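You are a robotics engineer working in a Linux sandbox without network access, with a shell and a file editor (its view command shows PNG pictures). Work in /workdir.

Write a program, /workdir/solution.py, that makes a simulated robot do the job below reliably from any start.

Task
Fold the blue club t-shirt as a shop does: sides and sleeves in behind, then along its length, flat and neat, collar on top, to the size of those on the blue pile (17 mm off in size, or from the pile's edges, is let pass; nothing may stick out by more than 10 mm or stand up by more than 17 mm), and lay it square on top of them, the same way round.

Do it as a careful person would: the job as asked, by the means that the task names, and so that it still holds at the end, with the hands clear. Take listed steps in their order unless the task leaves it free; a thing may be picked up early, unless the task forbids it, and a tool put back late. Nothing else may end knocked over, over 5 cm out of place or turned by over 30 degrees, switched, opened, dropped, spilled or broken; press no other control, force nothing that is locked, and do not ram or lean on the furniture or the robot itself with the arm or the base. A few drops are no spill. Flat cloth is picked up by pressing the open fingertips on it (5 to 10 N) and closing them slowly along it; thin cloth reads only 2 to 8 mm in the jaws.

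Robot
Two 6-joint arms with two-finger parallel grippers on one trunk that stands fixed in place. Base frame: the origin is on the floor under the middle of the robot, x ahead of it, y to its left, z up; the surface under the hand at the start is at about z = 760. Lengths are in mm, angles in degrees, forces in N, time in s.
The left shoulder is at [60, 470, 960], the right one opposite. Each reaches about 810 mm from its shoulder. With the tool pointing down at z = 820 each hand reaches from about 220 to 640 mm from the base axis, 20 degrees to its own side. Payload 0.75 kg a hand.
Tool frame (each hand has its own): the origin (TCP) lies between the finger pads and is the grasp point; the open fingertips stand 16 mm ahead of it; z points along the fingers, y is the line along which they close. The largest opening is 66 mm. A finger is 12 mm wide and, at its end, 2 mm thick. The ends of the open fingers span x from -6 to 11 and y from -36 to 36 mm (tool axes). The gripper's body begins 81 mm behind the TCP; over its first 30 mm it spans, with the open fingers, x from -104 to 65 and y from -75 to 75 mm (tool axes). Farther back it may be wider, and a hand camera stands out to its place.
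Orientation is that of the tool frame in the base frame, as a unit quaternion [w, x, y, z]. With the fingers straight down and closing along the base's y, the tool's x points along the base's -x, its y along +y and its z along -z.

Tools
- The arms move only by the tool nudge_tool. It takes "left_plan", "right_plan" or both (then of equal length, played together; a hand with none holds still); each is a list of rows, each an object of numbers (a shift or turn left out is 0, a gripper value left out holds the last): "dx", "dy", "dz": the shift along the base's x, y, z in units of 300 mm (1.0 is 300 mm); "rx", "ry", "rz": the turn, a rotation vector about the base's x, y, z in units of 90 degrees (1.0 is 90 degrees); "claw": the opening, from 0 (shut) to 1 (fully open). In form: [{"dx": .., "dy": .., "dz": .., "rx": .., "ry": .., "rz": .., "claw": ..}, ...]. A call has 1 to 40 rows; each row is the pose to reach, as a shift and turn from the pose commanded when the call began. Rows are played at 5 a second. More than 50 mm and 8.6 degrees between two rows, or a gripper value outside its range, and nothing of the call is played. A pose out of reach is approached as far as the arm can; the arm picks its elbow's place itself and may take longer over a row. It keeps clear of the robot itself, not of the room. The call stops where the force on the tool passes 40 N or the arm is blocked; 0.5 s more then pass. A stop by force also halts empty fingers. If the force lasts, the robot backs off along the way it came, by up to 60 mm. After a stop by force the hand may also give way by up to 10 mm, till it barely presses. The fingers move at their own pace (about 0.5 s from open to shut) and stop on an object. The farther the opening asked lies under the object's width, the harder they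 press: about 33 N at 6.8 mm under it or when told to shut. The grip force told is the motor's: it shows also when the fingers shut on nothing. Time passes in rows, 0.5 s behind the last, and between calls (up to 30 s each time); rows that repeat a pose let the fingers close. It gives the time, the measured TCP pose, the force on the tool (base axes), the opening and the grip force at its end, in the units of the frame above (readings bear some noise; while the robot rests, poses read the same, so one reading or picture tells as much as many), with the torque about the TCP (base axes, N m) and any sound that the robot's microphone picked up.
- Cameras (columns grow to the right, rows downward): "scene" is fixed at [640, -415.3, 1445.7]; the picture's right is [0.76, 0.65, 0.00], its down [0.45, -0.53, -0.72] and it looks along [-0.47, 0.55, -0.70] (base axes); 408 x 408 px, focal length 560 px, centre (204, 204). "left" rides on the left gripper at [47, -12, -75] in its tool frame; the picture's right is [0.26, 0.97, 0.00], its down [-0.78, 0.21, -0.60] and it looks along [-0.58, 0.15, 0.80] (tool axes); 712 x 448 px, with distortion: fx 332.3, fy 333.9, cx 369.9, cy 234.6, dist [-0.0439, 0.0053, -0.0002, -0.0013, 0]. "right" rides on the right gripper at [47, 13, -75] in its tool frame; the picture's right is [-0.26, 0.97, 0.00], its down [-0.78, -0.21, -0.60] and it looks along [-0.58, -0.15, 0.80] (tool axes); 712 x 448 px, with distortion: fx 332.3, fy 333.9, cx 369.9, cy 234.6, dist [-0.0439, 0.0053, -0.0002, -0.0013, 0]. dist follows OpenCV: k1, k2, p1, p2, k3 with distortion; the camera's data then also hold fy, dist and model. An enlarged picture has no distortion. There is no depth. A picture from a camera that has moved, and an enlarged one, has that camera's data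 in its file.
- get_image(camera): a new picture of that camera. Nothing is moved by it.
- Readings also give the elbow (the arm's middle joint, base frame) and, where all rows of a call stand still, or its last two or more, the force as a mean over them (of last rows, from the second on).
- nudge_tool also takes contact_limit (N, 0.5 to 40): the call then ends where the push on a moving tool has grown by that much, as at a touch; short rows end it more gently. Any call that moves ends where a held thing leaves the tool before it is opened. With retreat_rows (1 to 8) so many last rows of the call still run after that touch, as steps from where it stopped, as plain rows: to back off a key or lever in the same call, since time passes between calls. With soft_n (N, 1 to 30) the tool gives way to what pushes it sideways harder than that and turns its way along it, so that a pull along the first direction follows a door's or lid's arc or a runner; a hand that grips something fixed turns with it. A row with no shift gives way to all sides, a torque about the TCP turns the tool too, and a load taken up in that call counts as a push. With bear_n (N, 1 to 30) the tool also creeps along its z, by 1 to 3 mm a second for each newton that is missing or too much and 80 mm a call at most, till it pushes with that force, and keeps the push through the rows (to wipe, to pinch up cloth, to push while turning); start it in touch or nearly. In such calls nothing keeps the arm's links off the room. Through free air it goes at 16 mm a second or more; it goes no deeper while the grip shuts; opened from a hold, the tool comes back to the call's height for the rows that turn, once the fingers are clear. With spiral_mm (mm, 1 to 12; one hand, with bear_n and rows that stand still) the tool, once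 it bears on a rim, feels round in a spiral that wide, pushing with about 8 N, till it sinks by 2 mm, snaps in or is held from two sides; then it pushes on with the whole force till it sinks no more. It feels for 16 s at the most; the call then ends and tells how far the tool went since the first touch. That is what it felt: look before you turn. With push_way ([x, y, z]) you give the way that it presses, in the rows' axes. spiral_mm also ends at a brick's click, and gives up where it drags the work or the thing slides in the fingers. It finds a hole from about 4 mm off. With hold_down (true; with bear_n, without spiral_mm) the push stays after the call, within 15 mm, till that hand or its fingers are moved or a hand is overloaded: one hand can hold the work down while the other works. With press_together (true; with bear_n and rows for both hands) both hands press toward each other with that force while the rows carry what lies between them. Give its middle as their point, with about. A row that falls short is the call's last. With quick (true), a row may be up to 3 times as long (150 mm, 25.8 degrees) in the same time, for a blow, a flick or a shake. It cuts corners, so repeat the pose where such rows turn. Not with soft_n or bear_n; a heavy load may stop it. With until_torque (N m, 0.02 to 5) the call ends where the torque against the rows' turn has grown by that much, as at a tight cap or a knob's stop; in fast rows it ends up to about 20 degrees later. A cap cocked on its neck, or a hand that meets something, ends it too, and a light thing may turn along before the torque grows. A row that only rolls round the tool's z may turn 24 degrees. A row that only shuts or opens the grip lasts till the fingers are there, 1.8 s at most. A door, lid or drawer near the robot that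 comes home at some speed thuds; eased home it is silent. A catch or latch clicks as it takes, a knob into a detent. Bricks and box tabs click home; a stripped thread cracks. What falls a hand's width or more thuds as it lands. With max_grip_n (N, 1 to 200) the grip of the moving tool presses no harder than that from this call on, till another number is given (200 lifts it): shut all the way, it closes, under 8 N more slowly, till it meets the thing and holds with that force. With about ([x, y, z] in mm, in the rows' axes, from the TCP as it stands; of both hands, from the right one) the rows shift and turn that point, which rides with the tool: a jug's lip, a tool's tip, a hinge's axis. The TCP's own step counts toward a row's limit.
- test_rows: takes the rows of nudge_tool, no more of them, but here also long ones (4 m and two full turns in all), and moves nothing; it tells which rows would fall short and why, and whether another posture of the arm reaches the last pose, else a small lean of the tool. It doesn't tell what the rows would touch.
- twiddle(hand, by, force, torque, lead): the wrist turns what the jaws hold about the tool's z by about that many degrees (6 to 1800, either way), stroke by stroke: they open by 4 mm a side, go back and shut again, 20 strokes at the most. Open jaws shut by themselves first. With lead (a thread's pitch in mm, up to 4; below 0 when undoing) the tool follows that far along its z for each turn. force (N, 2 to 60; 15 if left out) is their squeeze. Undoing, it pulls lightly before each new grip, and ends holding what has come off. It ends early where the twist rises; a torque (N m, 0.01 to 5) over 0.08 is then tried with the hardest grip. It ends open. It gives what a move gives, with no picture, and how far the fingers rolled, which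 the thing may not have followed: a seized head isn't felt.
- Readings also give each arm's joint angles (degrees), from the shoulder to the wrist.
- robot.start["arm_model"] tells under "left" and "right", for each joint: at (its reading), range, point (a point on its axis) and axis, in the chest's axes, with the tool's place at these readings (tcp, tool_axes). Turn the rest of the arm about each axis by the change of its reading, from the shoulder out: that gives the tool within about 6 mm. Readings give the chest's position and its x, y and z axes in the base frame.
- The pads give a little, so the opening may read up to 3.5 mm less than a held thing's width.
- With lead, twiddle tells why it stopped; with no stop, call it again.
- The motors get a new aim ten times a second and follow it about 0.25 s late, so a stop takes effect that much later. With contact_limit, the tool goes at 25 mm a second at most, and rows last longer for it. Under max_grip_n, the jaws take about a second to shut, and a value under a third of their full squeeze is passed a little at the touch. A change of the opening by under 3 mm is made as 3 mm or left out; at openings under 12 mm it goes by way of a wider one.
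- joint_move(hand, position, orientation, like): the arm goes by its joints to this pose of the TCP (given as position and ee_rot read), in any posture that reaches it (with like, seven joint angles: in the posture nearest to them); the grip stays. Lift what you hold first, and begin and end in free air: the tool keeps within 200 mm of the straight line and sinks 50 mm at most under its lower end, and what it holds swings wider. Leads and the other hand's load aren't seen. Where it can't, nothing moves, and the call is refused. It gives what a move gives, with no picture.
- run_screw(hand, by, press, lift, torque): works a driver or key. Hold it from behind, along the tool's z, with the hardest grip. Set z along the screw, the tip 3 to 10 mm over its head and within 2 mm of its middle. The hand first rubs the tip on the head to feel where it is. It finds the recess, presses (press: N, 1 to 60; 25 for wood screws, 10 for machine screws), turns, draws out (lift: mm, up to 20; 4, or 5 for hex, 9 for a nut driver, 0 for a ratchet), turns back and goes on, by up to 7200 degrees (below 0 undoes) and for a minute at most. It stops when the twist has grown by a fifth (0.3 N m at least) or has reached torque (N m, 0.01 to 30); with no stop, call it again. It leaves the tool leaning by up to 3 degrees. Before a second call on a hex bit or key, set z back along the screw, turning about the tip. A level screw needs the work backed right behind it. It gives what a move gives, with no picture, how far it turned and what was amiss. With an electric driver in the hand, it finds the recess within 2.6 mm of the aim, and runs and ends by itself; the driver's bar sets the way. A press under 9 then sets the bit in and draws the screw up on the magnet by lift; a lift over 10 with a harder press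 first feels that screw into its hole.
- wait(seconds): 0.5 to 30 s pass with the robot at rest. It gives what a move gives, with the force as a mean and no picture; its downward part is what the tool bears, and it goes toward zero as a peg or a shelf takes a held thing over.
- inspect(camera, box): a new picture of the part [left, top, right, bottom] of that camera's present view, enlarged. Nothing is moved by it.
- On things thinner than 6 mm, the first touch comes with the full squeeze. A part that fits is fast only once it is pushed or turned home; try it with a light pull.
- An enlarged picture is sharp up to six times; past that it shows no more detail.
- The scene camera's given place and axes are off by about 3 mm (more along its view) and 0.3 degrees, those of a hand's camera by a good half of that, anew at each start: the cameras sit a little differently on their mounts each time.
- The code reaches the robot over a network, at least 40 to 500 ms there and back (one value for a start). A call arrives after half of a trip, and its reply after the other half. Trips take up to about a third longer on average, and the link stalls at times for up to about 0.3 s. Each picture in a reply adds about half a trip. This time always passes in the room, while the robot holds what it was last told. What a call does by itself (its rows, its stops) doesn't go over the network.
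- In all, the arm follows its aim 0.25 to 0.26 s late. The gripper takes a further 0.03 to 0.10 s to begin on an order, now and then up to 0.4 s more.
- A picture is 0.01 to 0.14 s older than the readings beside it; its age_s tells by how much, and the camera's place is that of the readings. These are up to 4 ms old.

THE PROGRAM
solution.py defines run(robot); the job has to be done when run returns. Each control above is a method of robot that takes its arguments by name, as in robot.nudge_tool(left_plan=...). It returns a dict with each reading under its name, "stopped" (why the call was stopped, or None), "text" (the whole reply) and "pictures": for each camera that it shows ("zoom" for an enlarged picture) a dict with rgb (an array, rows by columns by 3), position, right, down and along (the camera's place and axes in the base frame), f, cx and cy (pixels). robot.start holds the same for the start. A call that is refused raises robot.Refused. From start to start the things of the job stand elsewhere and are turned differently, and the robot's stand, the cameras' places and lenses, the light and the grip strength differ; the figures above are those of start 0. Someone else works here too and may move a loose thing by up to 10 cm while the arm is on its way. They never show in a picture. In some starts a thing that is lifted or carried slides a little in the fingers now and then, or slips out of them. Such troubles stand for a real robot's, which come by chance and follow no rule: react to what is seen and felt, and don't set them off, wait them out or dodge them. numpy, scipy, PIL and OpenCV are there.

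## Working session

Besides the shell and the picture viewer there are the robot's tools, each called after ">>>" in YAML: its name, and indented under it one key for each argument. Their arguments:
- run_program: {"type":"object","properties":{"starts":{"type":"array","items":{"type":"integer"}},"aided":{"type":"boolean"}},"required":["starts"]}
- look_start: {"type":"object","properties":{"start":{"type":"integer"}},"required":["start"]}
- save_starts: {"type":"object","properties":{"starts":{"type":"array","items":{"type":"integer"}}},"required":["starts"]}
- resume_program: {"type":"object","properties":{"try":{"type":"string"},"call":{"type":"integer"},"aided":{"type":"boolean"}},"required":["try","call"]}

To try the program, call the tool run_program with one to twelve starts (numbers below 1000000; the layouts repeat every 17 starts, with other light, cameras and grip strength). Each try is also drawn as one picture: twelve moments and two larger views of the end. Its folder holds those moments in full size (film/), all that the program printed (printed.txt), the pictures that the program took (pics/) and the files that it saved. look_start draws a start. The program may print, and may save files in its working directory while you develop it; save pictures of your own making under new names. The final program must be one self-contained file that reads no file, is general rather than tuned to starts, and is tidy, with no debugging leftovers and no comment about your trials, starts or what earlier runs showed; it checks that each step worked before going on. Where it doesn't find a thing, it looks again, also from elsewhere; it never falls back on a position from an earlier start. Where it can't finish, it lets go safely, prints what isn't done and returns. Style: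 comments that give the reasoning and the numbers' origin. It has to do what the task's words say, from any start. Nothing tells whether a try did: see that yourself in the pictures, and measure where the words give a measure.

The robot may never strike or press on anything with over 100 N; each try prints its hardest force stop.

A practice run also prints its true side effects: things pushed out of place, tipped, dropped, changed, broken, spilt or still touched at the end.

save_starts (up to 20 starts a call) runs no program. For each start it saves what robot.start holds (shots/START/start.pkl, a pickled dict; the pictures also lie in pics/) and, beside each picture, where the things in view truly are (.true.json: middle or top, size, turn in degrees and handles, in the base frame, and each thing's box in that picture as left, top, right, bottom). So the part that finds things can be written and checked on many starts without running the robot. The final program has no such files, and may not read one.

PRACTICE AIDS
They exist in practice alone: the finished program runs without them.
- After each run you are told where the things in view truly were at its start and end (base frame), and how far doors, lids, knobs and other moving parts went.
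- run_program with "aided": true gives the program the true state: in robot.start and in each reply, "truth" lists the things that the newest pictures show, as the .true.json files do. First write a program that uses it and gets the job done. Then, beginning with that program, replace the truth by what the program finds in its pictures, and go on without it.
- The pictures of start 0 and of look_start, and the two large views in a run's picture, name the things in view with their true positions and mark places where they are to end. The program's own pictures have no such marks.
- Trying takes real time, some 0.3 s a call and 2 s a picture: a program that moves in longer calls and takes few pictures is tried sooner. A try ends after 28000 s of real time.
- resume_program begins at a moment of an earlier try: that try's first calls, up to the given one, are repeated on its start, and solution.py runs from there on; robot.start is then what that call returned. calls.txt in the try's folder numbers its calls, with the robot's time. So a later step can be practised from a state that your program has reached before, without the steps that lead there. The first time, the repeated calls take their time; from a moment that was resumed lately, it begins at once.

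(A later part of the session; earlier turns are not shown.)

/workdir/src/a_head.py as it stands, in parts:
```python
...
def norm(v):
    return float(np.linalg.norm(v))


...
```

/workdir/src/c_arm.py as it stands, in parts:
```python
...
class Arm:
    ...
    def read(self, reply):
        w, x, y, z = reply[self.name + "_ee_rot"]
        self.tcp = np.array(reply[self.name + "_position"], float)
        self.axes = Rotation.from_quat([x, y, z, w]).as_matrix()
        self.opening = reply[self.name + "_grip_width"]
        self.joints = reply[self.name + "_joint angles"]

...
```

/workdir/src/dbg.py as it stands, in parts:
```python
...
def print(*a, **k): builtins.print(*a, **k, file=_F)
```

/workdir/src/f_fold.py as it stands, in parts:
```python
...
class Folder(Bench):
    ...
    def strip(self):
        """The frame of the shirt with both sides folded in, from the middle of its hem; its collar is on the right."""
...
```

```bash
cd /workdir; cp v/m.png v/ex.png; python3 crop.py '*_turn' 058 -30 400 -470 70 0.8 4 101@0253 101@0347 101@0449 101@0554 95@0551 91@0336 91@0243 87@0379 87@0282 98@0317 98@0418 97@0391; grep -v '^   #' runs/058_start85/log.txt | sed -E 's/np.float64\(([-0-9.]+)\)/\1/g; s/array//g' | grep -B8 -A12 "TROUBLE t=2" | cut -c1-250; grep -n "stopped" runs/058_start85/log.txt | cut -c1-400
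```

```text
DBG pinch {'left': (([-1.8,  0.9,  2.2]), 3.4, -97, 12), 'right': (([-0.2, -0.4,  3. ]), 2.8, 64, 0)}
0197_open truth [[480.0, 54.0, 782.0], [599.0, -132.0, 768.0], [312.0, -350.0, 769.0], [436.0, 108.0, 773.0], [461.0, -145.0, 766.0]] top 786.0 open 0.56
state 0197_open after call 87
DBG side 5.8 -1 False 51
DBG second 6.7 False 90
DBG T 3.9 206
DBG T 3.9 206
fold near: a move was stopped: stopped in row 2 (left hand): the force on the tool passed its limit at 44 N (the readings are from after the stop); the commanded pose is now the measured one
TROUBLE t=216 Trouble('a move was stopped: stopped in row 2 (left hand): the force on the tool passed its limit at 44 N (the readings are from after the stop); the commanded pose is now the measured one')
DBG pile score 0.64
DBG pile [587.1 174.1 -14.8] [(([590., 170.]), -15.0, 0, 791.0), (([606., 210.]), 0.0, 0, 770.0)]
0232_trouble truth [[480.0, 54.0, 782.0], [599.0, -132.0, 768.0], [312.0, -350.0, 769.0], [436.0, 108.0, 773.0], [461.0, -145.0, 766.0]] top 786.0 open 0.56
DBG side 5.5 -1 False 51
DBG pinch {'right': (([1.4, 0.2, 1.2]), 1.9, -12, 20)}
0262_line truth [[478.0, -268.0, 763.0], [469.0, -490.0, 762.0], [418.0, -234.0, 761.0], [398.0, -8.0, 767.0], [444.0, -120.0, 762.0]] top 797.0 open 0.42
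DBG pinch {'right': (([ 0.7, -0.6, -0.7]), 4.0, 72, 0)}
0291_line truth [[444.0, -181.0, 772.0], [433.0, -42.0, 767.0], [432.0, -48.0, 779.0], [448.0, -535.0, 774.0], [514.0, -290.0, 762.0]] top 791.0 open 0.45
DBG pinch {'left': (([ 2.5, -1. ,  3.4]), 2.8, -109, 28), 'right': (([ 1.5, -1.1,  1.5]), 2.8, -77, 0)}
0323_open truth [[541.0, -182.0, 772.0], [312.0, 26.0, 770.0], [309.0, 19.0, 779.0], [320.0, -468.0, 775.0], [407.0, -221.0, 782.0]] top 798.0 open 0.41
state 0323_open after call 143
DBG side 5.8 -1 False 62
88:   #93 t=216.8 real=3 n=2  l:[462.2, 125.1, 799.1] w=36.3 F=[9.0, -10.7, 1.2] r:[323.2, -335.2, 789.4] w=36.0 F=[5.8, 4.1, -3.0] stops so far: 1, the hardest at 44 N | stopped in row 2 (left hand): the force on the tool passed its limit at 44 N (the readings are from after the stop); the commanded pose is now the measured one
89:fold near: a move was stopped: stopped in row 2 (left hand): the force on the tool passed its limit at 44 N (the readings are from after the stop); the commanded pose is now the measured one
90:TROUBLE t=216 Trouble('a move was stopped: stopped in row 2 (left hand): the force on the tool passed its limit at 44 N (the readings are from after the stop); the commanded pose is now the measured one')
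237:   #234 t=544.0 real=2 n=7  l:[682.0, 149.2, 788.7] w=66.0 F=[12.5, -8.4, -1.2] left hand out of reach, approached as far as the arm can: row 1 (row 1: joint 2 at its end (1 is at the shoulder); short by 17.0 mm and 6.0 degrees) | stops so far: 2, the hardest at 44 N | stopped in row 2 (left hand): the force on the tool passed its limit a [30.2, 66.5, 0.0, 37.6, -15.3, 43.2, 27.6]
```

View /workdir/v/m.png

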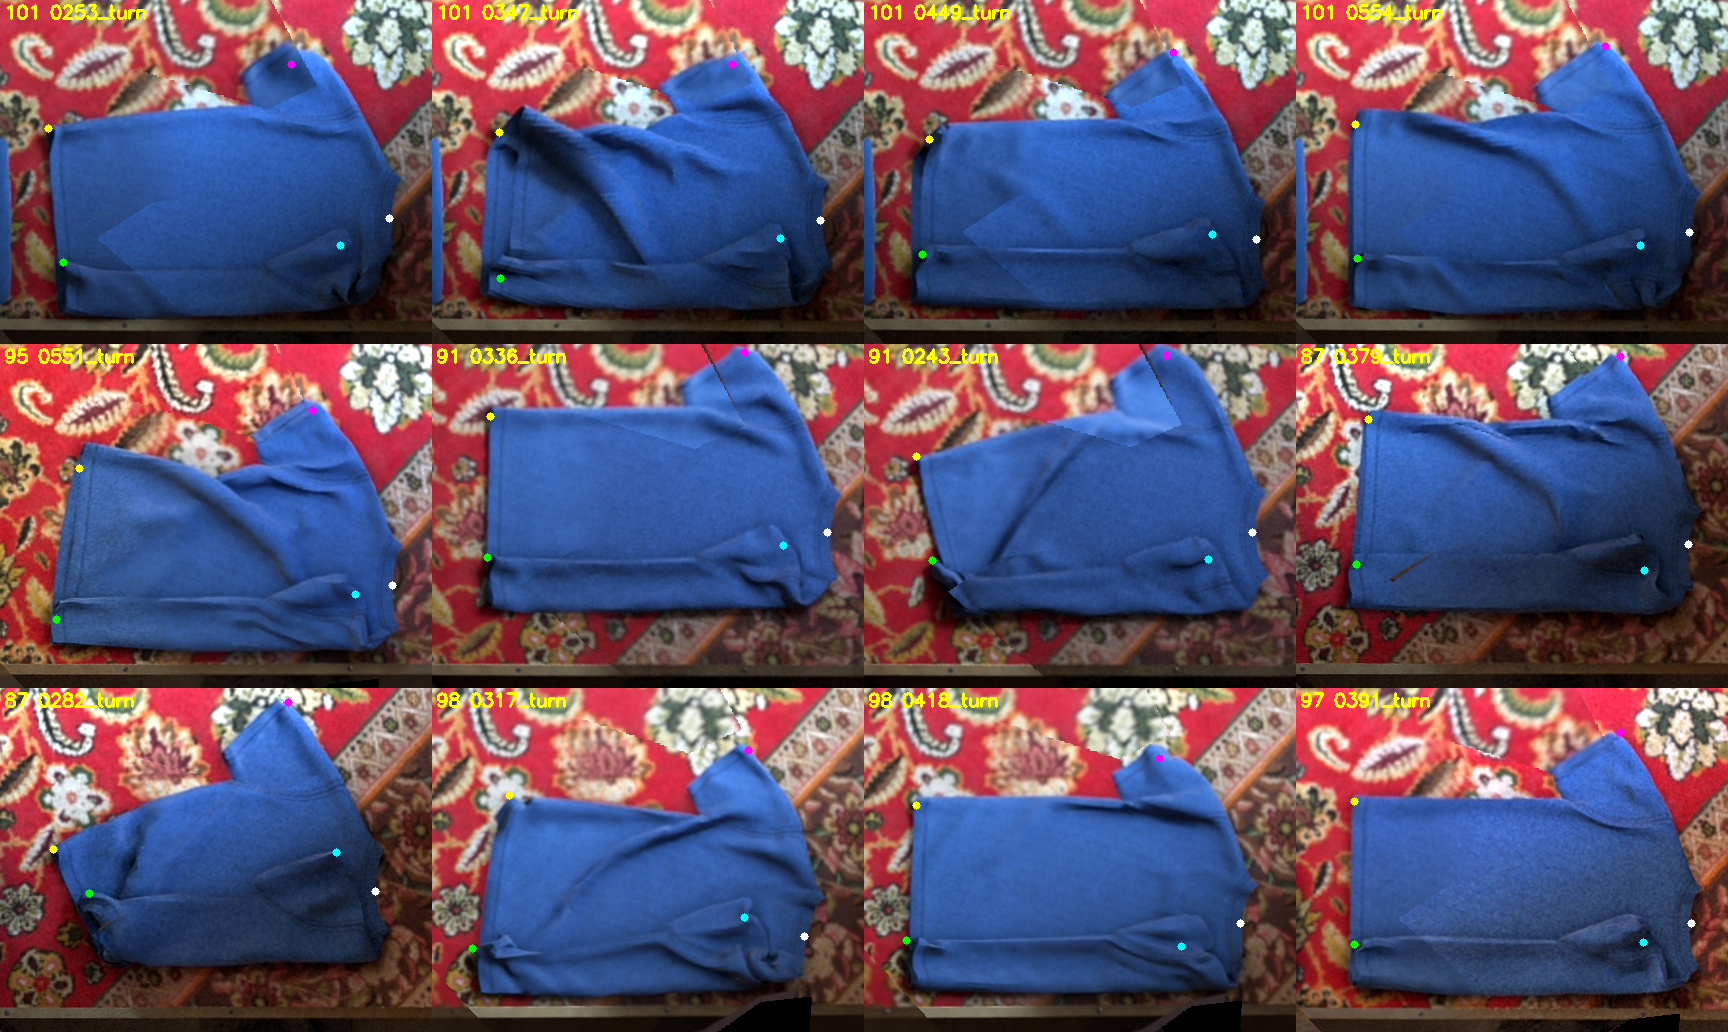

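View /workdir/v/ex.png

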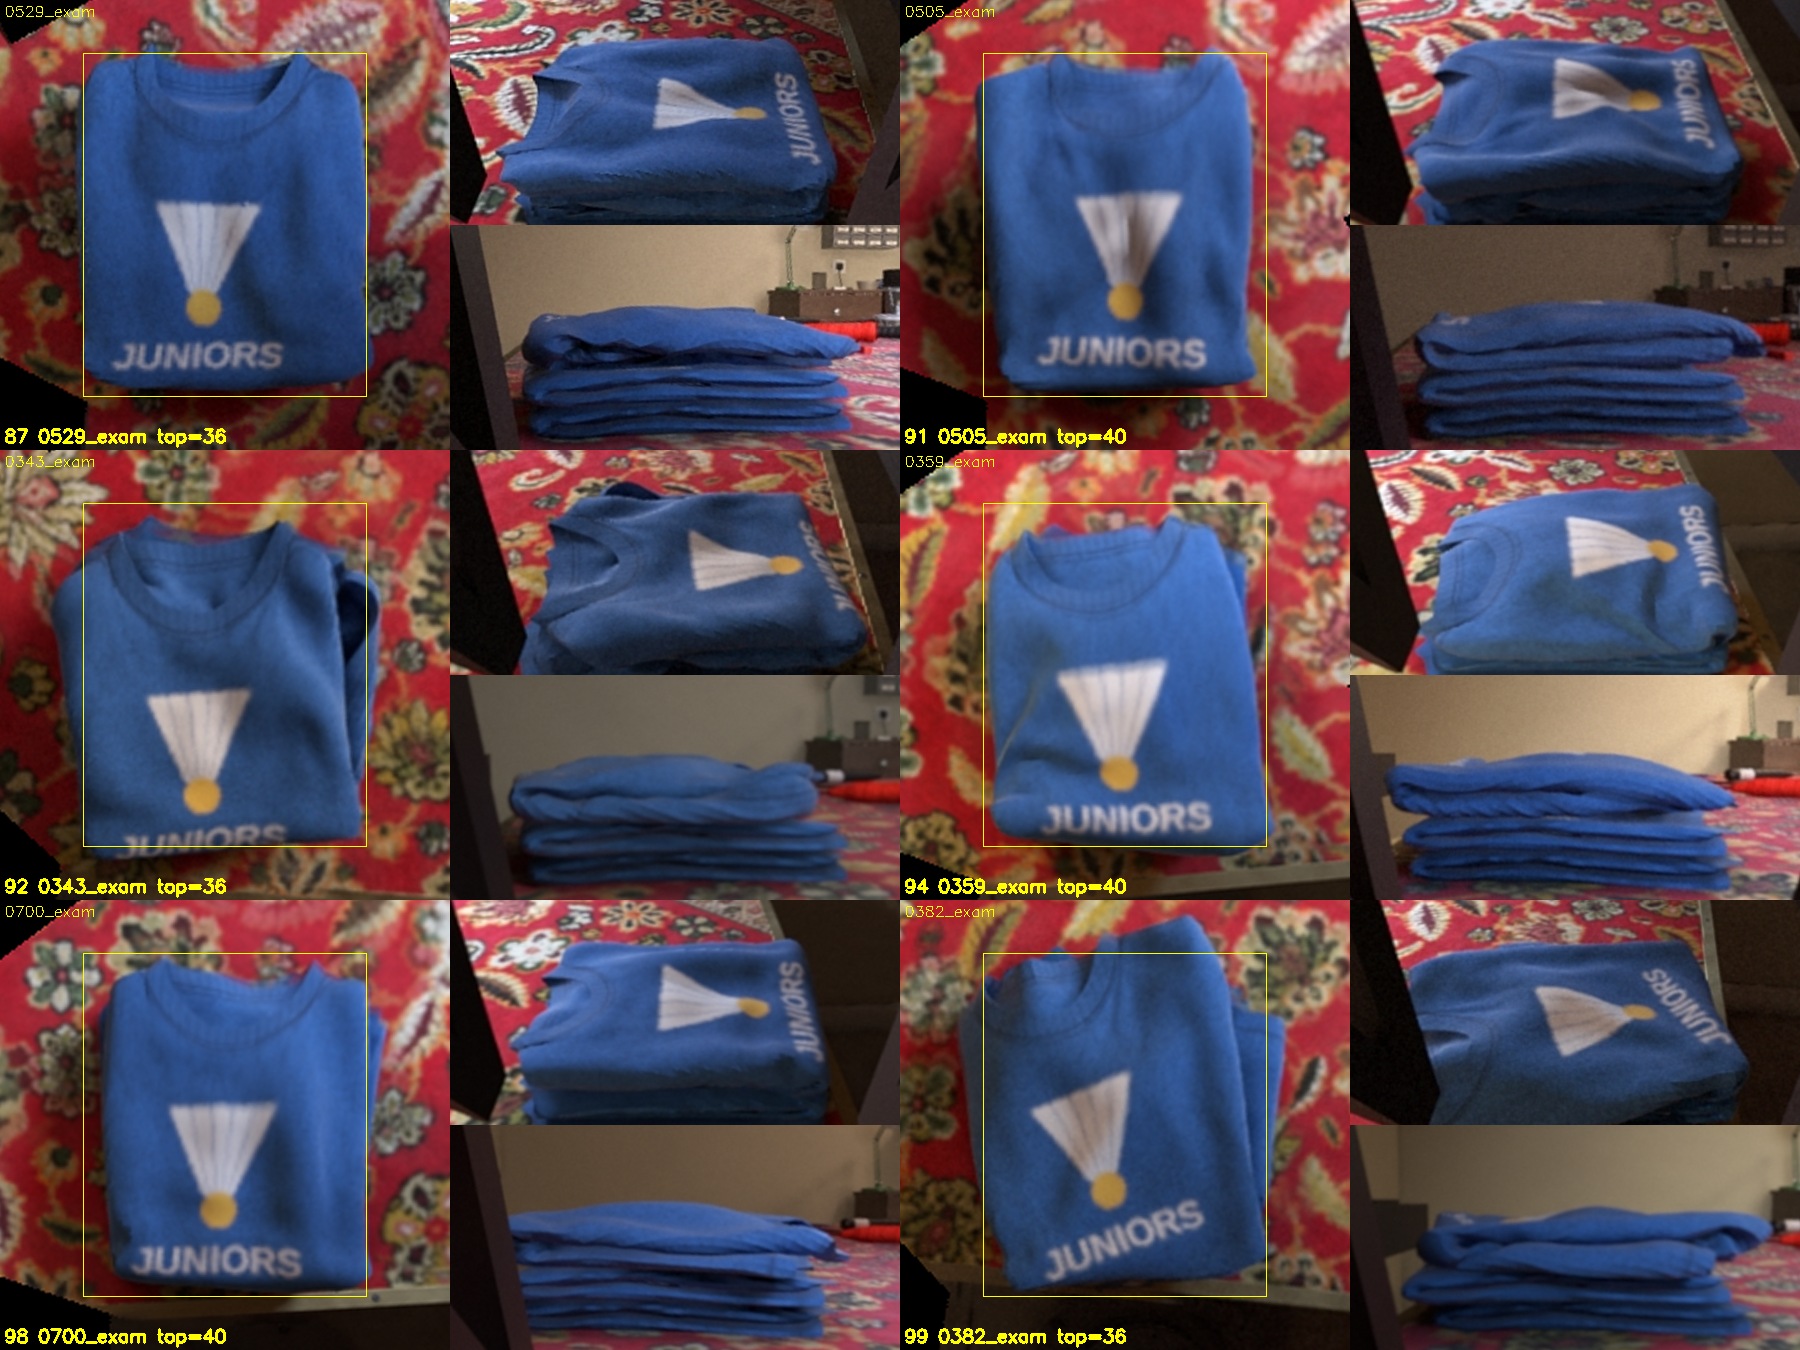

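```bash
cd /workdir; cat > t61.py <<'E'
import re,glob,sys
import numpy as np
for d in sorted(glob.glob('runs/058_start*')):
    T=[];rows=0;n=0;real=0
    for l in open(d+'/log.txt'):
        m=re.match(r'   #(\d+) t=([\d.]+) real=(\d+) n=(\d+)',l)
        if m: n+=1; rows+=int(m.group(4)); t=float(m.group(2)); calls=int(m.group(1)); real+=int(m.group(3))
    print(d[5:],'t',t,'moves',n,'pics',calls-n,'rowtime',rows*.2,'tail',n*.5,'rest',round(t-rows*.2-n*.5),'real in moves',real)
E
python3 t61.py; grep -n "" runs/058_start94/calls.txt | sed -n '60,125p' | cut -c1-110
```

```text
058_start101 t 624.5 moves 148 pics 76 rowtime 261.8 tail 74.0 rest 289 real in moves 1769
058_start85 t 689.0 moves 208 pics 92 rowtime 313.6 tail 104.0 rest 271 real in moves 1824
058_start87 t 595.8 moves 154 pics 88 rowtime 263.2 tail 77.0 rest 256 real in moves 1680
058_start89 t 649.4 moves 167 pics 63 rowtime 256.40000000000003 tail 83.5 rest 309 real in moves 2027
058_start90 t 713.0 moves 201 pics 115 rowtime 301.8 tail 100.5 rest 311 real in moves 1704
058_start91 t 546.6 moves 147 pics 75 rowtime 256.6 tail 73.5 rest 216 real in moves 1713
058_start92 t 603.9 moves 170 pics 84 rowtime 277.6 tail 85.0 rest 241 real in moves 1860
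058_start94 t 652.6 moves 176 pics 91 rowtime 294.0 tail 88.0 rest 271 real in moves 1889
058_start95 t 563.9 moves 148 pics 58 rowtime 235.8 tail 74.0 rest 254 real in moves 1883
058_start97 t 622.4 moves 152 pics 78 rowtime 243.4 tail 76.0 rest 303 real in moves 1435
058_start98 t 709.3 moves 196 pics 97 rowtime 321.0 tail 98.0 rest 290 real in moves 1985
058_start99 t 694.0 moves 190 pics 103 rowtime 309.20000000000005 tail 95.0 rest 290 real in moves 2003
60:60 137.7 s get_image
61:61 138.9 s get_image
62:62 141.2 s nudge_tool
63:63 142.2 s nudge_tool
64:64 143.2 s nudge_tool
65:65 148.9 s nudge_tool
66:66 152.8 s nudge_tool
67:67 157.3 s nudge_tool
68:68 158.3 s nudge_tool
69:69 159.6 s nudge_tool
70:70 165.3 s nudge_tool
71:71 165.5 s get_image
72:72 166.2 s get_image
73:73 179.1 s nudge_tool
74:74 179.2 s get_image
75:75 180.1 s get_image
76:76 182.0 s nudge_tool
77:77 183.0 s nudge_tool
78:78 184.1 s nudge_tool
79:79 189.7 s nudge_tool
80:80 194.0 s nudge_tool
81:81 199.9 s nudge_tool
82:82 203.3 s nudge_tool
83:83 204.3 s nudge_tool
84:84 204.4 s inspect
85:85 205.5 s nudge_tool
86:86 206.8 s nudge_tool
87:87 212.1 s nudge_tool
88:88 212.2 s get_image
89:89 213.1 s get_image
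90:90 222.7 s nudge_tool
91:91 222.8 s get_image
92:92 223.9 s get_image
93:93 225.7 s nudge_tool
94:94 226.7 s nudge_tool
95:95 228.3 s nudge_tool
96:96 234.0 s nudge_tool
97:97 240.2 s nudge_tool
98:98 241.3 s nudge_tool
99:99 242.3 s nudge_tool
100:100 245.4 s nudge_tool
101:101 248.1 s nudge_tool
102:102 248.2 s get_image
103:103 249.0 s get_image
104:104 256.7 s nudge_tool
105:105 256.9 s get_image
106:106 257.9 s get_image
107:107 260.1 s nudge_tool
108:108 261.1 s nudge_tool
109:109 262.1 s nudge_tool
110:110 263.2 s nudge_tool
111:111 266.5 s nudge_tool
112:112 269.5 s nudge_tool
113:113 269.6 s get_image
114:114 270.4 s get_image
115:115 275.4 s nudge_tool
116:116 276.6 s nudge_tool
117:117 282.2 s nudge_tool
118:118 283.4 s nudge_tool
119:119 287.0 s nudge_tool
120:120 287.1 s get_image
121:121 287.8 s get_image
122:122 292.6 s nudge_tool
123:123 292.8 s get_image
124:124 296.3 s nudge_tool
125:125 296.4 s get_image
```

```bash
cd /workdir; cat > t62.py <<'E'
import re,glob,sys
for d in sorted(glob.glob('runs/05[0678]_start*')):
    L=[l for l in open(d+'/log.txt') if not l.startswith('   #')]
    for i,l in enumerate(L):
        if l.startswith('DBG flip hold'):
            p=[x for x in L[:i] if x.startswith('DBG pinch')][-1]
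            pk=[x for x in L[:i] if '_packet truth' in x][-1]
            e=[j for j in range(i,len(L)) if L[j].startswith('EXAM') and 'reach' in L[j]]
            if not e: continue
            x=L[e[0]]; c=L[e[0]+1] if 'corners' in L[e[0]+1] else L[e[0]+2]
            g=lambda a,b,s:re.sub(r'\s+',' ',s[s.index(a)+len(a):s.index(b)]).strip()
            r=re.findall(r'\]\), ([0-9.]+), (-?\d+), (\d+)',p)
            print(d[5:8],d[-2:],'w',[a[0] for a in r],'lean',[a[2] for a in r],re.sub(r'\s+',' ',l[14:].strip())[:52],'| pk top',int(float(g('top','open',pk)))-760,'| reach',g('reach','tags',x).replace('.',''),'ask',g('askew','far',x),'top',c.split('top')[-1].strip())
E
python3 t62.py
```

```text
050 36 w ['6.5', '4.1'] lean ['32', '8'] [33.9 11.8] [-70.7 72. ] length 212.80769230769232 | pk top 49 | reach [116 94 128 88] ask -4.5 top 51.0
050 37 w ['5.3', '7.7'] lean ['32', '8'] [22.1 24.1] [-70.7 79.1] length 226.03846153846155 | pk top 45 | reach [104 88 134 100] ask -7.7 top 48.0
050 41 w ['7.9', '7.9'] lean ['32', '8'] [21.3 22.1] [-69.6 76.7] length 212.34615384615384 | pk top 46 | reach [106 92 126 98] ask 4.7 top 41.0
050 46 w ['7.2', '7.8'] lean ['44', '16'] [23.9 12.3] [-74.8 78.5] length 216.26923076923077 | pk top 46 | reach [102 90 120 104] ask -2.8 top 46.0
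050 48 w ['6.4', '5.2'] lean ['28', '4'] [19.7 22.7] [-72.2 73.9] length 228.96153846153845 | pk top 49 | reach [104 94 130 116] ask -5.4 top 43.0
050 49 w ['6.3', '6.9'] lean ['52', '28'] [28.2 11.9] [-73.6 87.8] length 218.65384615384616 | pk top 53 | reach [100 102 120 92] ask -0.8 top 51.0
050 50 w ['9.5', '6.8'] lean ['32', '8'] [24.3 21.1] [-68.5 75.6] length 211.6153846153846 | pk top 50 | reach [ 92 94 128 92] ask 10.7 top 53.0
056 52 w ['5.3', '4.4'] lean ['24', '0'] [13.6 17.7] [-72.3 75.9] length 210.15384615384616 | pk top 53 | reach [148 100 100 110] ask 13.1 top 39.0
056 53 w ['6.1', '5.7'] lean ['28', '8'] [ 9.7 16.4] [-80.1 78.6] length 211.8846153846154 | pk top 51 | reach [110 104 112 94] ask 1.5 top 36.0
056 55 w ['6.1', '7.2'] lean ['32', '8'] [13.2 16. ] [-76.6 72.7] length 214.34615384615384 | pk top 47 | reach [116 98 106 98] ask 1.5 top 38.0
056 57 w ['2.2', '6.3'] lean ['32', '8'] [ 1.6 16.2] [-72.6 73.8] length 214.9230769230769 | pk top 45 | reach [130 116 108 106] ask 1.1 top 38.0
056 58 w ['5.4', '7.2'] lean ['32', '8'] [ 9.4 17.7] [-73. 71.7] length 207.8846153846154 | pk top 51 | reach [112 88 102 112] ask 1.3 top 41.0
056 60 w ['5.2', '6.2'] lean ['28', '0'] [ 6.2 23.5] [-72.2 66.6] length 214.23076923076923 | pk top 44 | reach [112 102 112 92] ask 4.2 top 34.0
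056 63 w ['3.9', '6.4'] lean ['32', '8'] [ 9.7 16.2] [-76.4 75. ] length 213.46153846153845 | pk top 41 | reach [104 94 116 104] ask -5.5 top 40.0
057 68 w ['7.0', '5.5'] lean ['36', '8'] [15.5 9.8] [-69.8 68.3] length 210.5 | pk top 56 | reach [ 98 90 124 90] ask 4.4 top 44.0
057 69 w ['4.9', '5.9'] lean ['40', '16'] [ 9.3 14.2] [-77. 76.8] length 208.3846153846154 | pk top 50 | reach [116 98 114 100] ask -2.2 top 33.0
057 72 w ['4.7', '6.6'] lean ['32', '8'] [ 7.8 19. ] [-75.1 69.8] length 207.0 | pk top 55 | reach [124 108 108 84] ask 4.1 top 41.0
057 73 w ['2.5', '7.8'] lean ['24', '8'] [-1.7 17.5] [-80. 72.6] length 214.9230769230769 | pk top 53 | reach [112 86 118 112] ask -0.6 top 47.0
057 75 w ['5.2', '7.3'] lean ['40', '12'] [13.3 19.1] [-72.3 64.5] length 208.96153846153845 | pk top 56 | reach [ 98 88 134 108] ask -14.3 top 41.0
057 77 w ['6.2', '5.7'] lean ['28', '0'] [12.4 19. ] [-70.8 67.8] length 210.73076923076923 | pk top 48 | reach [110 96 114 96] ask -1.1 top 33.0
057 78 w ['5.1', '8.6'] lean ['32', '8'] [13. 16.7] [-77.7 74. ] length 219.26923076923077 | pk top 54 | reach [110 104 112 102] ask 8.9 top 36.0
057 81 w ['4.1', '7.2'] lean ['36', '8'] [ 6.9 17.1] [-67.6 66.2] length 222.3846153846154 | pk top 50 | reach [ 96 84 138 120] ask -7.0 top 36.0
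057 84 w ['8.6', '6.2'] lean ['28', '4'] [ 5.5 19.9] [-69.9 71.1] length 206.53846153846155 | pk top 48 | reach [122 88 110 114] ask 11.7 top 44.0
058 87 w ['3.6', '7.3'] lean ['16', '4'] [10.9 30.2] [-79.9 78.8] length 219.53846153846155 | pk top 51 | reach [122 98 108 100] ask -3.8 top 36.0
058 91 w ['4.6', '7.6'] lean ['36', '12'] [15.2 21.5] [-73.1 73.7] length 221.19230769230768 | pk top 41 | reach [118 98 112 88] ask -1.4 top 40.0
058 92 w ['5.2', '7.2'] lean ['20', '4'] [-0.4 15.3] [-81.6 79. ] length 218.3846153846154 | pk top 55 | reach [100 112 124 106] ask 1.6 top 36.0
058 94 w ['8.4', '6.4'] lean ['20', '0'] [17.7 12. ] [-73. 74.1] length 206.0 | pk top 49 | reach [106 90 118 96] ask 4.5 top 40.0
058 98 w ['4.7', '6.2'] lean ['48', '20'] [ 8.8 15.9] [-73.3 72.2] length 201.69230769230768 | pk top 50 | reach [114 86 110 106] ask -3.8 top 40.0
058 99 w ['4.6', '4.6'] lean ['20', '0'] [ 2.9 17.5] [-74.6 70.5] length 214.0769230769231 | pk top 39 | reach [136 102 114 108] ask 16.9 top 36.0
```

```bash
cd /workdir; cat > t61.py <<'E'
import re,glob,sys
import numpy as np
A=[];B=[]
for d in sorted(glob.glob('runs/058_start*')):
    C={int(l.split()[0]):float(l.split()[1]) for l in open(d+'/calls.txt') if l[0].isdigit()}
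    for l in open(d+'/log.txt'):
        m=re.match(r'   #(\d+) t=([\d.]+) real=(\d+) n=(\d+)',l)
        if m and int(m.group(1))>8:
            k=int(m.group(1)); n=int(m.group(4)); dt=C[k]-C[k-1]; mv=n*.2+.5
            A.append((mv,max(dt-mv,0),1)); B.append(int(m.group(3)))
A=np.array(A);B=np.array(B); print(np.linalg.lstsq(A,B,rcond=None)[0],A.sum(0)/12,B.sum()/12)
for lo,hi in ((0,.5),(.5,1),(1,2),(2,4),(4,8),(8,30)):
    m=(A[:,1]>=lo)&(A[:,1]<hi); print(lo,hi,m.sum()//12,'idle',(A[m,1].sum()/12).round(),'move',(A[m,0].sum()/12).round(),'real',(B[m].sum()/12).round())
E
python3 t61.py; cat fake.py; cat off.py; ls runs/058_start94/*.pkl runs/058_start94/*.views | head -30
```

```text
[2.78623087 0.58617541 4.00160605] [357.475      225.56666667 168.41666667] 1802.1666666666667
0 0.5 90 idle 23.0 move 193.0 real 928.0
0.5 1 23 idle 17.0 move 50.0 real 249.0
1 2 26 idle 35.0 move 44.0 real 165.0
2 4 9 idle 26.0 move 24.0 real 69.0
4 8 14 idle 72.0 move 26.0 real 337.0
8 30 4 idle 52.0 move 20.0 real 54.0
# offline: a perfect robot, to check paths
exec(open('off.py').read())
exec(open('src/dbg.py').read().split('import builtins')[0]); exec(open('xlib.py').read())
class Fake:
    Refused=ZeroDivisionError
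        d=pickle.load(open(path,'rb')); s.st={'clock':0,'text':'','stopped':None}
        for h in HANDS:
            a=d['arms'][h]; s.put(h,a['tcp'],a['axes'],66)
        s.start=dict(s.st); s.rows=0
    def put(s,h,p,ax,w):
        x,y,z,q=Rotation.from_matrix(ax).as_quat(); s.st.update({h+'_position':np.round(p,1).tolist(),h+'_ee_rot':[q,x,y,z],h+'_grip_width':w,h+'_joint angles':[0]*7,h+'_ft_force':0})
    def nudge_tool(s,**k):
        worst={}; T={}
        for h in HANDS:
            if h+'_plan' in k:
                a=B.rig.arms[h]; T[h]=[]
                for r in k[h+'_plan']:
                    p=a.aim.tip+300*np.array([r['dx'],r['dy'],r['dz']]); ax=rot(np.array([r['rx'],r['ry'],r['rz']])*np.pi/2)@a.aim.axes
                    T[h].append((p+ax@TIP,ax)); worst[h]=min(worst.get(h,99),round(float(a.spare(p+ax@TIP,ax[None])[0]),1))
                w=r.get('claw'); s.put(h,p,ax,s.st[h+'_grip_width'] if w is None else max(w*66,3))
        g=min(gaps(l[0],l[1][None],r[0],r[1][None])[0,0] for l,r in zip(T['left'],T['right'])) if len(T)==2 else 999
        n=len(next(iter(T.values()))); s.st['clock']+=0.2*n+0.7
        s.st['text']='spare %s gap %d '%(worst,g)+' '.join('%s f%d l%d'%(h[0],Pose(*T[h][-1]).facing(),np.degrees(np.arccos(min(1,-T[h][-1][1][2,2])))) for h in T)
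        return dict(s.st)
def fake(path):
    global B,PLAY,dbg_hang,snapshot,dump_views,exam_report,shirt_report
    PLAY=PLAY*0; dump_views=dbg_hang=snapshot=exam_report=shirt_report=lambda *a,**k:None
    B=b=new_bench(Fake(path),path,Stacker)
    for a in b.rig.arms.values(): a.sightings=[]; a.offset=a.rest=np.zeros(6); a.strain=np.zeros(3); a.aim=Pose(a.tcp,a.axes)
    b.rig.look=lambda h:b.sight.views[0]; Sight.agrees=lambda *a:True
    b.survey=lambda *a:b.rig.go(outlook(OVER_SHIRT,0.9*max(0.0,b.edge-240)))
    b.look=lambda h:[]; b.see_pile=lambda:b.rig.go({'left':b.rig.arms['left'].gaze(at(b.pile.origin,42),-40,-15,420)})
    return b
# offline helpers
import pickle,sys,glob,time,os
exec(''.join(open(f).read() for f in sorted(glob.glob('src/[a-z]_*.py'))))
from mont import mont
np.set_printoptions(precision=1,suppress=True,linewidth=170)
def load(path):
    vs,truth,extra=pickle.load(open(path,'rb')); out=[]
    for d in vs: v=View.__new__(View); v.__dict__.update(d); out.append(v)
    return out,truth,extra
def firsts():
    d={}
    for f in sorted(glob.glob('runs/02[01]_start*/first.views')): d[int(f.split('start')[1].split('/')[0])]=f
    return dict(sorted(d.items()))
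def show(im,box=(200,800,-600,650),marks=(),lines=(),label=''):
    im=np.ascontiguousarray(im[...,::-1]) if im.ndim==3 else cv2.cvtColor(np.uint8(im*255 if im.dtype!=np.uint8 else im),cv2.COLOR_GRAY2BGR)
    cols=[(0,255,0),(0,255,255),(255,0,255),(255,255,0),(255,255,255)]
    for k,l in enumerate(lines): cv2.polylines(im,[np.int32(np.round(to_cells(np.array(l))))],True,cols[(k+1)%5],1)
    for k,p in enumerate(marks): cv2.circle(im,tuple(np.int32(np.round(to_cells(p)))),3,cols[k%5],-1)
    (c0,r0),(c1,r1)=np.int32(to_cells(np.array([[box[0],box[2]],[box[1],box[3]]])))
    im=np.ascontiguousarray(im[r0:r1,c0:c1][::-1,::-1]); cv2.putText(im,label,(4,14),0,0.5,(0,255,255),1); return im
class Plot:
    """points are (d, n): d up, n to the right"""
    def __init__(s,d=(-30,450),n=(-270,270),k=2):
        s.d,s.n,s.k=d,n,k; s.im=np.full((int((d[1]-d[0])*k),int((n[1]-n[0])*k),3),255,np.uint8); s.c=0
        for v in range(-600,601,20):
            cv2.line(s.im,s.p((v,n[0])),s.p((v,n[1])),(225,225,225) if v%100 else (160,160,160)); cv2.line(s.im,s.p((d[0],v)),s.p((d[1],v)),(225,225,225) if v%100 else (160,160,160))
            if v%100==0: cv2.putText(s.im,str(v),s.p((v,n[0])),0,0.4,(0,0,0)); cv2.putText(s.im,str(v),s.p((d[0]+2,v)),0,0.4,(0,0,0))
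    def p(s,q): return (int((q[1]-s.n[0])*s.k),int((s.d[1]-q[0])*s.k))
    def line(s,P,col=None,w=1):
        if col is None: s.c+=1; col=[(255,0,0),(0,160,0),(0,0,255),(200,0,200),(0,160,200),(200,160,0),(90,90,90)][s.c%7]
        cv2.polylines(s.im,[np.int32([s.p(q) for q in P])],True,col,w,cv2.LINE_AA)
    def dots(s,P,col=(120,120,120)):
        for q in P: cv2.circle(s.im,s.p(q),1,col,-1)
def rim(mask): return from_cells(max(cv2.findContours(mask.astype(np.uint8),cv2.RETR_EXTERNAL,cv2.CHAIN_APPROX_NONE)[0],key=len)[:,0])
def corners(T):
    t=[t for t in T if t['name'].startswith('blue')][0]; return np.array(t['own_corners']+[t['neck']])[:,:2]
runs/058_start94/0095_line.views
runs/058_start94/0127_line.views
runs/058_start94/0165_open.pkl
runs/058_start94/0165_open.views
runs/058_start94/0212_turn.pkl
runs/058_start94/0212_turn.views
runs/058_start94/0248_strip.pkl
runs/058_start94/0248_strip.views
runs/058_start94/0287_packet.pkl
runs/058_start94/0287_packet.views
runs/058_start94/0299_ready.pkl
runs/058_start94/0299_ready.views
runs/058_start94/0359_exam.views
runs/058_start94/0359_onpile.pkl
runs/058_start94/0359_onpile.views
runs/058_start94/0376_trouble.views
runs/058_start94/0412_off.views
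runs/058_start94/0459_line.views
runs/058_start94/0489_line.views
runs/058_start94/0526_open.pkl
runs/058_start94/0526_open.views
runs/058_start94/0567_line.views
runs/058_start94/0610_open.pkl
runs/058_start94/0610_open.views
runs/058_start94/hemmid.views
runs/058_start94/pile125.views
runs/058_start94/pile177.views
runs/058_start94/pile26.views
runs/058_start94/pile265.views
runs/058_start94/pile42.views
```

```bash
cd /workdir; cat > t63.py <<'E'
import re,glob,sys,collections
import numpy as np
from ast import literal_eval
R=collections.defaultdict(list)
def name(c,p):
    d=np.linalg.norm(c[:,:2]-p,axis=1); k=int(np.argmin(d)); return ('H0','H1','S1','S0','N')[k]+('' if d[k]<45 else '~' if d[k]<90 else '?')
for d in sorted(glob.glob('runs/05[0678]_start*')):
    L=open(d+'/log.txt').read().split('\n'); ev=[]; last=None; held=None
    for l in L:
        m=re.match(r'(\d+)_(\w+) truth (\[\[.*\]\])',l)
        if l.startswith('   #'): last=l
        if l.startswith('DBG pinch'): held={h:np.array(literal_eval(p))[:2] for h,p in re.findall(r'([lr]):(\[.*?\])',last)}; tr=ev[-1][2] if ev else None
        if m: ev.append((int(m.group(1)),m.group(2),np.array(literal_eval(m.group(3)))))
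        if m and m.group(2) in('line','open','off'):
            c=ev[-1][2]; lastmove=None
            if m.group(2)=='open':
                y=c[:4,1]; x=c[:4,0]; near=x<x.min()+60
                ev[-1]+=(name(tr,held['l'])+'-'+name(tr,held['r']),)
            else: ev[-1]+=(name(tr,held['r']) if tr is not None else '..',)
    s=''
    for i,e in enumerate(ev):
        if e[1] in('line','off'): s+=' '+e[3]+'>'
        elif e[1]=='open':
            nxt=ev[i+1][1] if i+1<len(ev) else 'end'
            s+=' [%s]%s'%(e[3],{'turn':' OK','open':' T','line':' x |','end':' end'}.get(nxt,' '+nxt))
        elif e[1]=='turn': s+=' t'
        elif e[1]=='strip': s+=' STRIP'
    print(d[5:8],d[-2:],s)
E
python3 t63.py
```

```text
050 34  ..> S1> [H0-S1] x | H1> [H1-N~] x | H0> S1> [H0-S1] x | H1> [H1-S0~] OK t t STRIP
050 36  ..> S1> [S0-S1] T [H0-S1] OK t t t STRIP
050 37  ..> H1> [S0-S1] T [H0-S1] OK t t t STRIP H1~> H1?> S0> [S1-S0] end
050 39  ..> S1> [S0-S1] T [H0-S1] OK t STRIP S1?> [S1?-S0] x | H0> S1> [H0-S1] end
050 41  ..> S1> [H0-S1] OK t STRIP H1~> [H1-H0] x | N~> H0> [S1-H0] x | S0> [H1-S0] OK t t STRIP
050 42  ..> S1> [H0-S1] x | H1> [H1-N] x | H0> S1> [H0-S1] x | H1> [H1-S1] x | H1> S1> [H0-S1] x | S0~> [S0~-H1] x | S1> [H0-S1] end
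050 44  ..> S1> [H0-S1] OK t t t STRIP S1?> [H0?-S1] x | H1> H1> [N-H1?] x | S1> [S1-H0] end
050 46  ..> S1> [H0-S1] OK t STRIP S0~> H1~> H0> [S1-H0] end
050 47  ..> S1> [S0-S1] T [H0?-S1] x | H1> [H1-S0~] OK t t H0> N> [H0-N] x | S0> [S0-S1] T [H0~-S1] end
050 48  ..> S1> [H0-S1] OK t S1> [H0-S1] OK t t t S1> [H0-S1] OK t STRIP
050 49  ..> S1> [H0-S1] OK t H0> [H0-S1] OK t H0> S1> [H0-S1] OK t t t STRIP
050 50  ..> S1> [H0-S1] OK t t t STRIP H1> N~> H0> [S1-H0] end
056 51  ..> S1> [H0-S1] OK t t t t t t t STRIP
056 52  ..> H1> [S0-H1] x | S1> [H0-S1] OK t t t t t STRIP
056 53  ..> S1> [S0-S1] T [H0-S1] OK t t t STRIP
056 55  ..> S1> [H0-S1] OK t N> [N-H1] OK t S0> [H1-S0] OK t t STRIP
056 57  ..> S1> [H0-S1] OK t STRIP S1~> N?> H0> [S1-H0] end
056 58  ..> S1> [H0-S1] x | S0> [S1-S0] T [H1-S0] OK t t t t STRIP
056 60  ..> S1> [H0-S1] OK t STRIP
056 62  ..> H1> [S0-H1] T [H0-S1] OK t t t t t STRIP S0~> [N~-H1] x | H0> S1~> [H0-S1~] end
056 63  ..> S1> [H0-S1] OK t STRIP S1~> N~> H0> [S1~-H0] end
056 64  ..> S1> [S0-S1] T [H0?-S1] x | H1> [H1-N~] x | S1> H0> [S1-H0] x | S0> [S1-S0] T [H1?-S0] OK t t STRIP
056 66  ..> S1> [H0-S1] OK t t t STRIP N~> [N~-H1] x | H0> S1> [H0-S1] end
056 67  ..> S1> [H0-S1] x | H1> [H1-N] trouble H0> S1~> [H0-S1] OK t t t t
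057 00  ..> S1> [H0-S1] OK t STRIP S0?> [S1?-H0] x | S1?> S0> [H1-S0] x | H0~> [S1~-S0] end
057 68  ..> S1> [H0-S1] OK t t t t t STRIP
057 69  ..> S1> [S0-S1] x | H0> [H0-S1] OK t t t STRIP
057 71  ..> S1> [H0-S1] OK t t t STRIP S1~> [N~-H1] x | H0> S1~> [H0-S1] end
057 72  ..> S1> [S0-S1] T [H0-S1] OK t t t STRIP
057 73  ..> S1> [H0-S1] OK t STRIP S0~> N~> H0~> [S0?-H0~] end
057 75  ..> S1> [H0-S1] OK t t t STRIP H1> N> H0> [N~-H0] end
057 77  ..> S1> [H0-S1] OK t STRIP S1?> N~> H0> [N~-H0] end
057 78  ..> S1> [S0-S1] T [H0~-S1] OK t t t STRIP
057 81  ..> S1> [S0-S1] x | H1~> [S0?-S1] x | H1> S0> [S1-S0] T [H1?-S0] x | S1> [H0-S1] OK t STRIP
057 82  ..> S1> [H0-S1] x | S0> [S0-S1] T [H0-S1] OK t t t STRIP
057 84  ..> S1> [H0-S1] x | H1> [H1-S0] x | H0> S1> [H0-S1] OK t STRIP
058 01  ..> S1> [H0-S1] OK t t t t t t t
058 85  ..> S1> [H0-S1] x | H1~> [H0?-S1] trouble H1> S0> [S1-S0] x | H0> [H0-S1] OK t STRIP
058 87  ..> S1> [S0-S1] T [H0-S1] OK t t t STRIP
058 89  ..> S1> [S0-S1] x | N~> [N~-H1] x | H0> N> [H0-N] x | H1> [H1-N~] x | H0> S1> [H0-S1] OK t STRIP
058 90  ..> H1> [S0-H1] x | H0> [H0-S1] OK t STRIP
058 91  ..> H1> [S0-H1] x | S1> [H0-S1] OK t t t STRIP
058 92  ..> S1> [H0-S1] OK t STRIP H1~> N~> H0> [N-H0] x | H1?> [H1~-N~] end
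058 94  ..> S1> [H0-S1] OK t STRIP H1> N~> H0~> [N-H0] x | H1~> [H1-S0] end
058 95  ..> S1> [H0-S1] x | H1> [H1-N~] x | H0> N?> [H0-S1~] x | S0> [S0-S1] T [H0-S1] OK t t t
058 97  ..> S1> [S0-S1] T [H0~-S1] OK t t t STRIP S0~> [N?-H1] end
058 98  ..> S1> [S0-S1] x | H1> [H1-S0] x | H0> S1~> [H0-S1] OK t t t STRIP
058 99  ..> S1> [H0-S1] OK t STRIP S0> S1~> S0~> [S0-H1] end
```

```bash
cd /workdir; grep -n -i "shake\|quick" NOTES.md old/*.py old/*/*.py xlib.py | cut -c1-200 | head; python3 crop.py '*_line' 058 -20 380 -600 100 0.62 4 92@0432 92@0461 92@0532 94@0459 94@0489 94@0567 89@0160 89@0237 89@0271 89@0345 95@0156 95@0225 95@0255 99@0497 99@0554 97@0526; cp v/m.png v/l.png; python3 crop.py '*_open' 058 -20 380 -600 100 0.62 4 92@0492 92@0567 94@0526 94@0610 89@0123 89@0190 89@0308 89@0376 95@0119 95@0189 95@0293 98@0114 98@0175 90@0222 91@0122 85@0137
```

```text
(no output)
```

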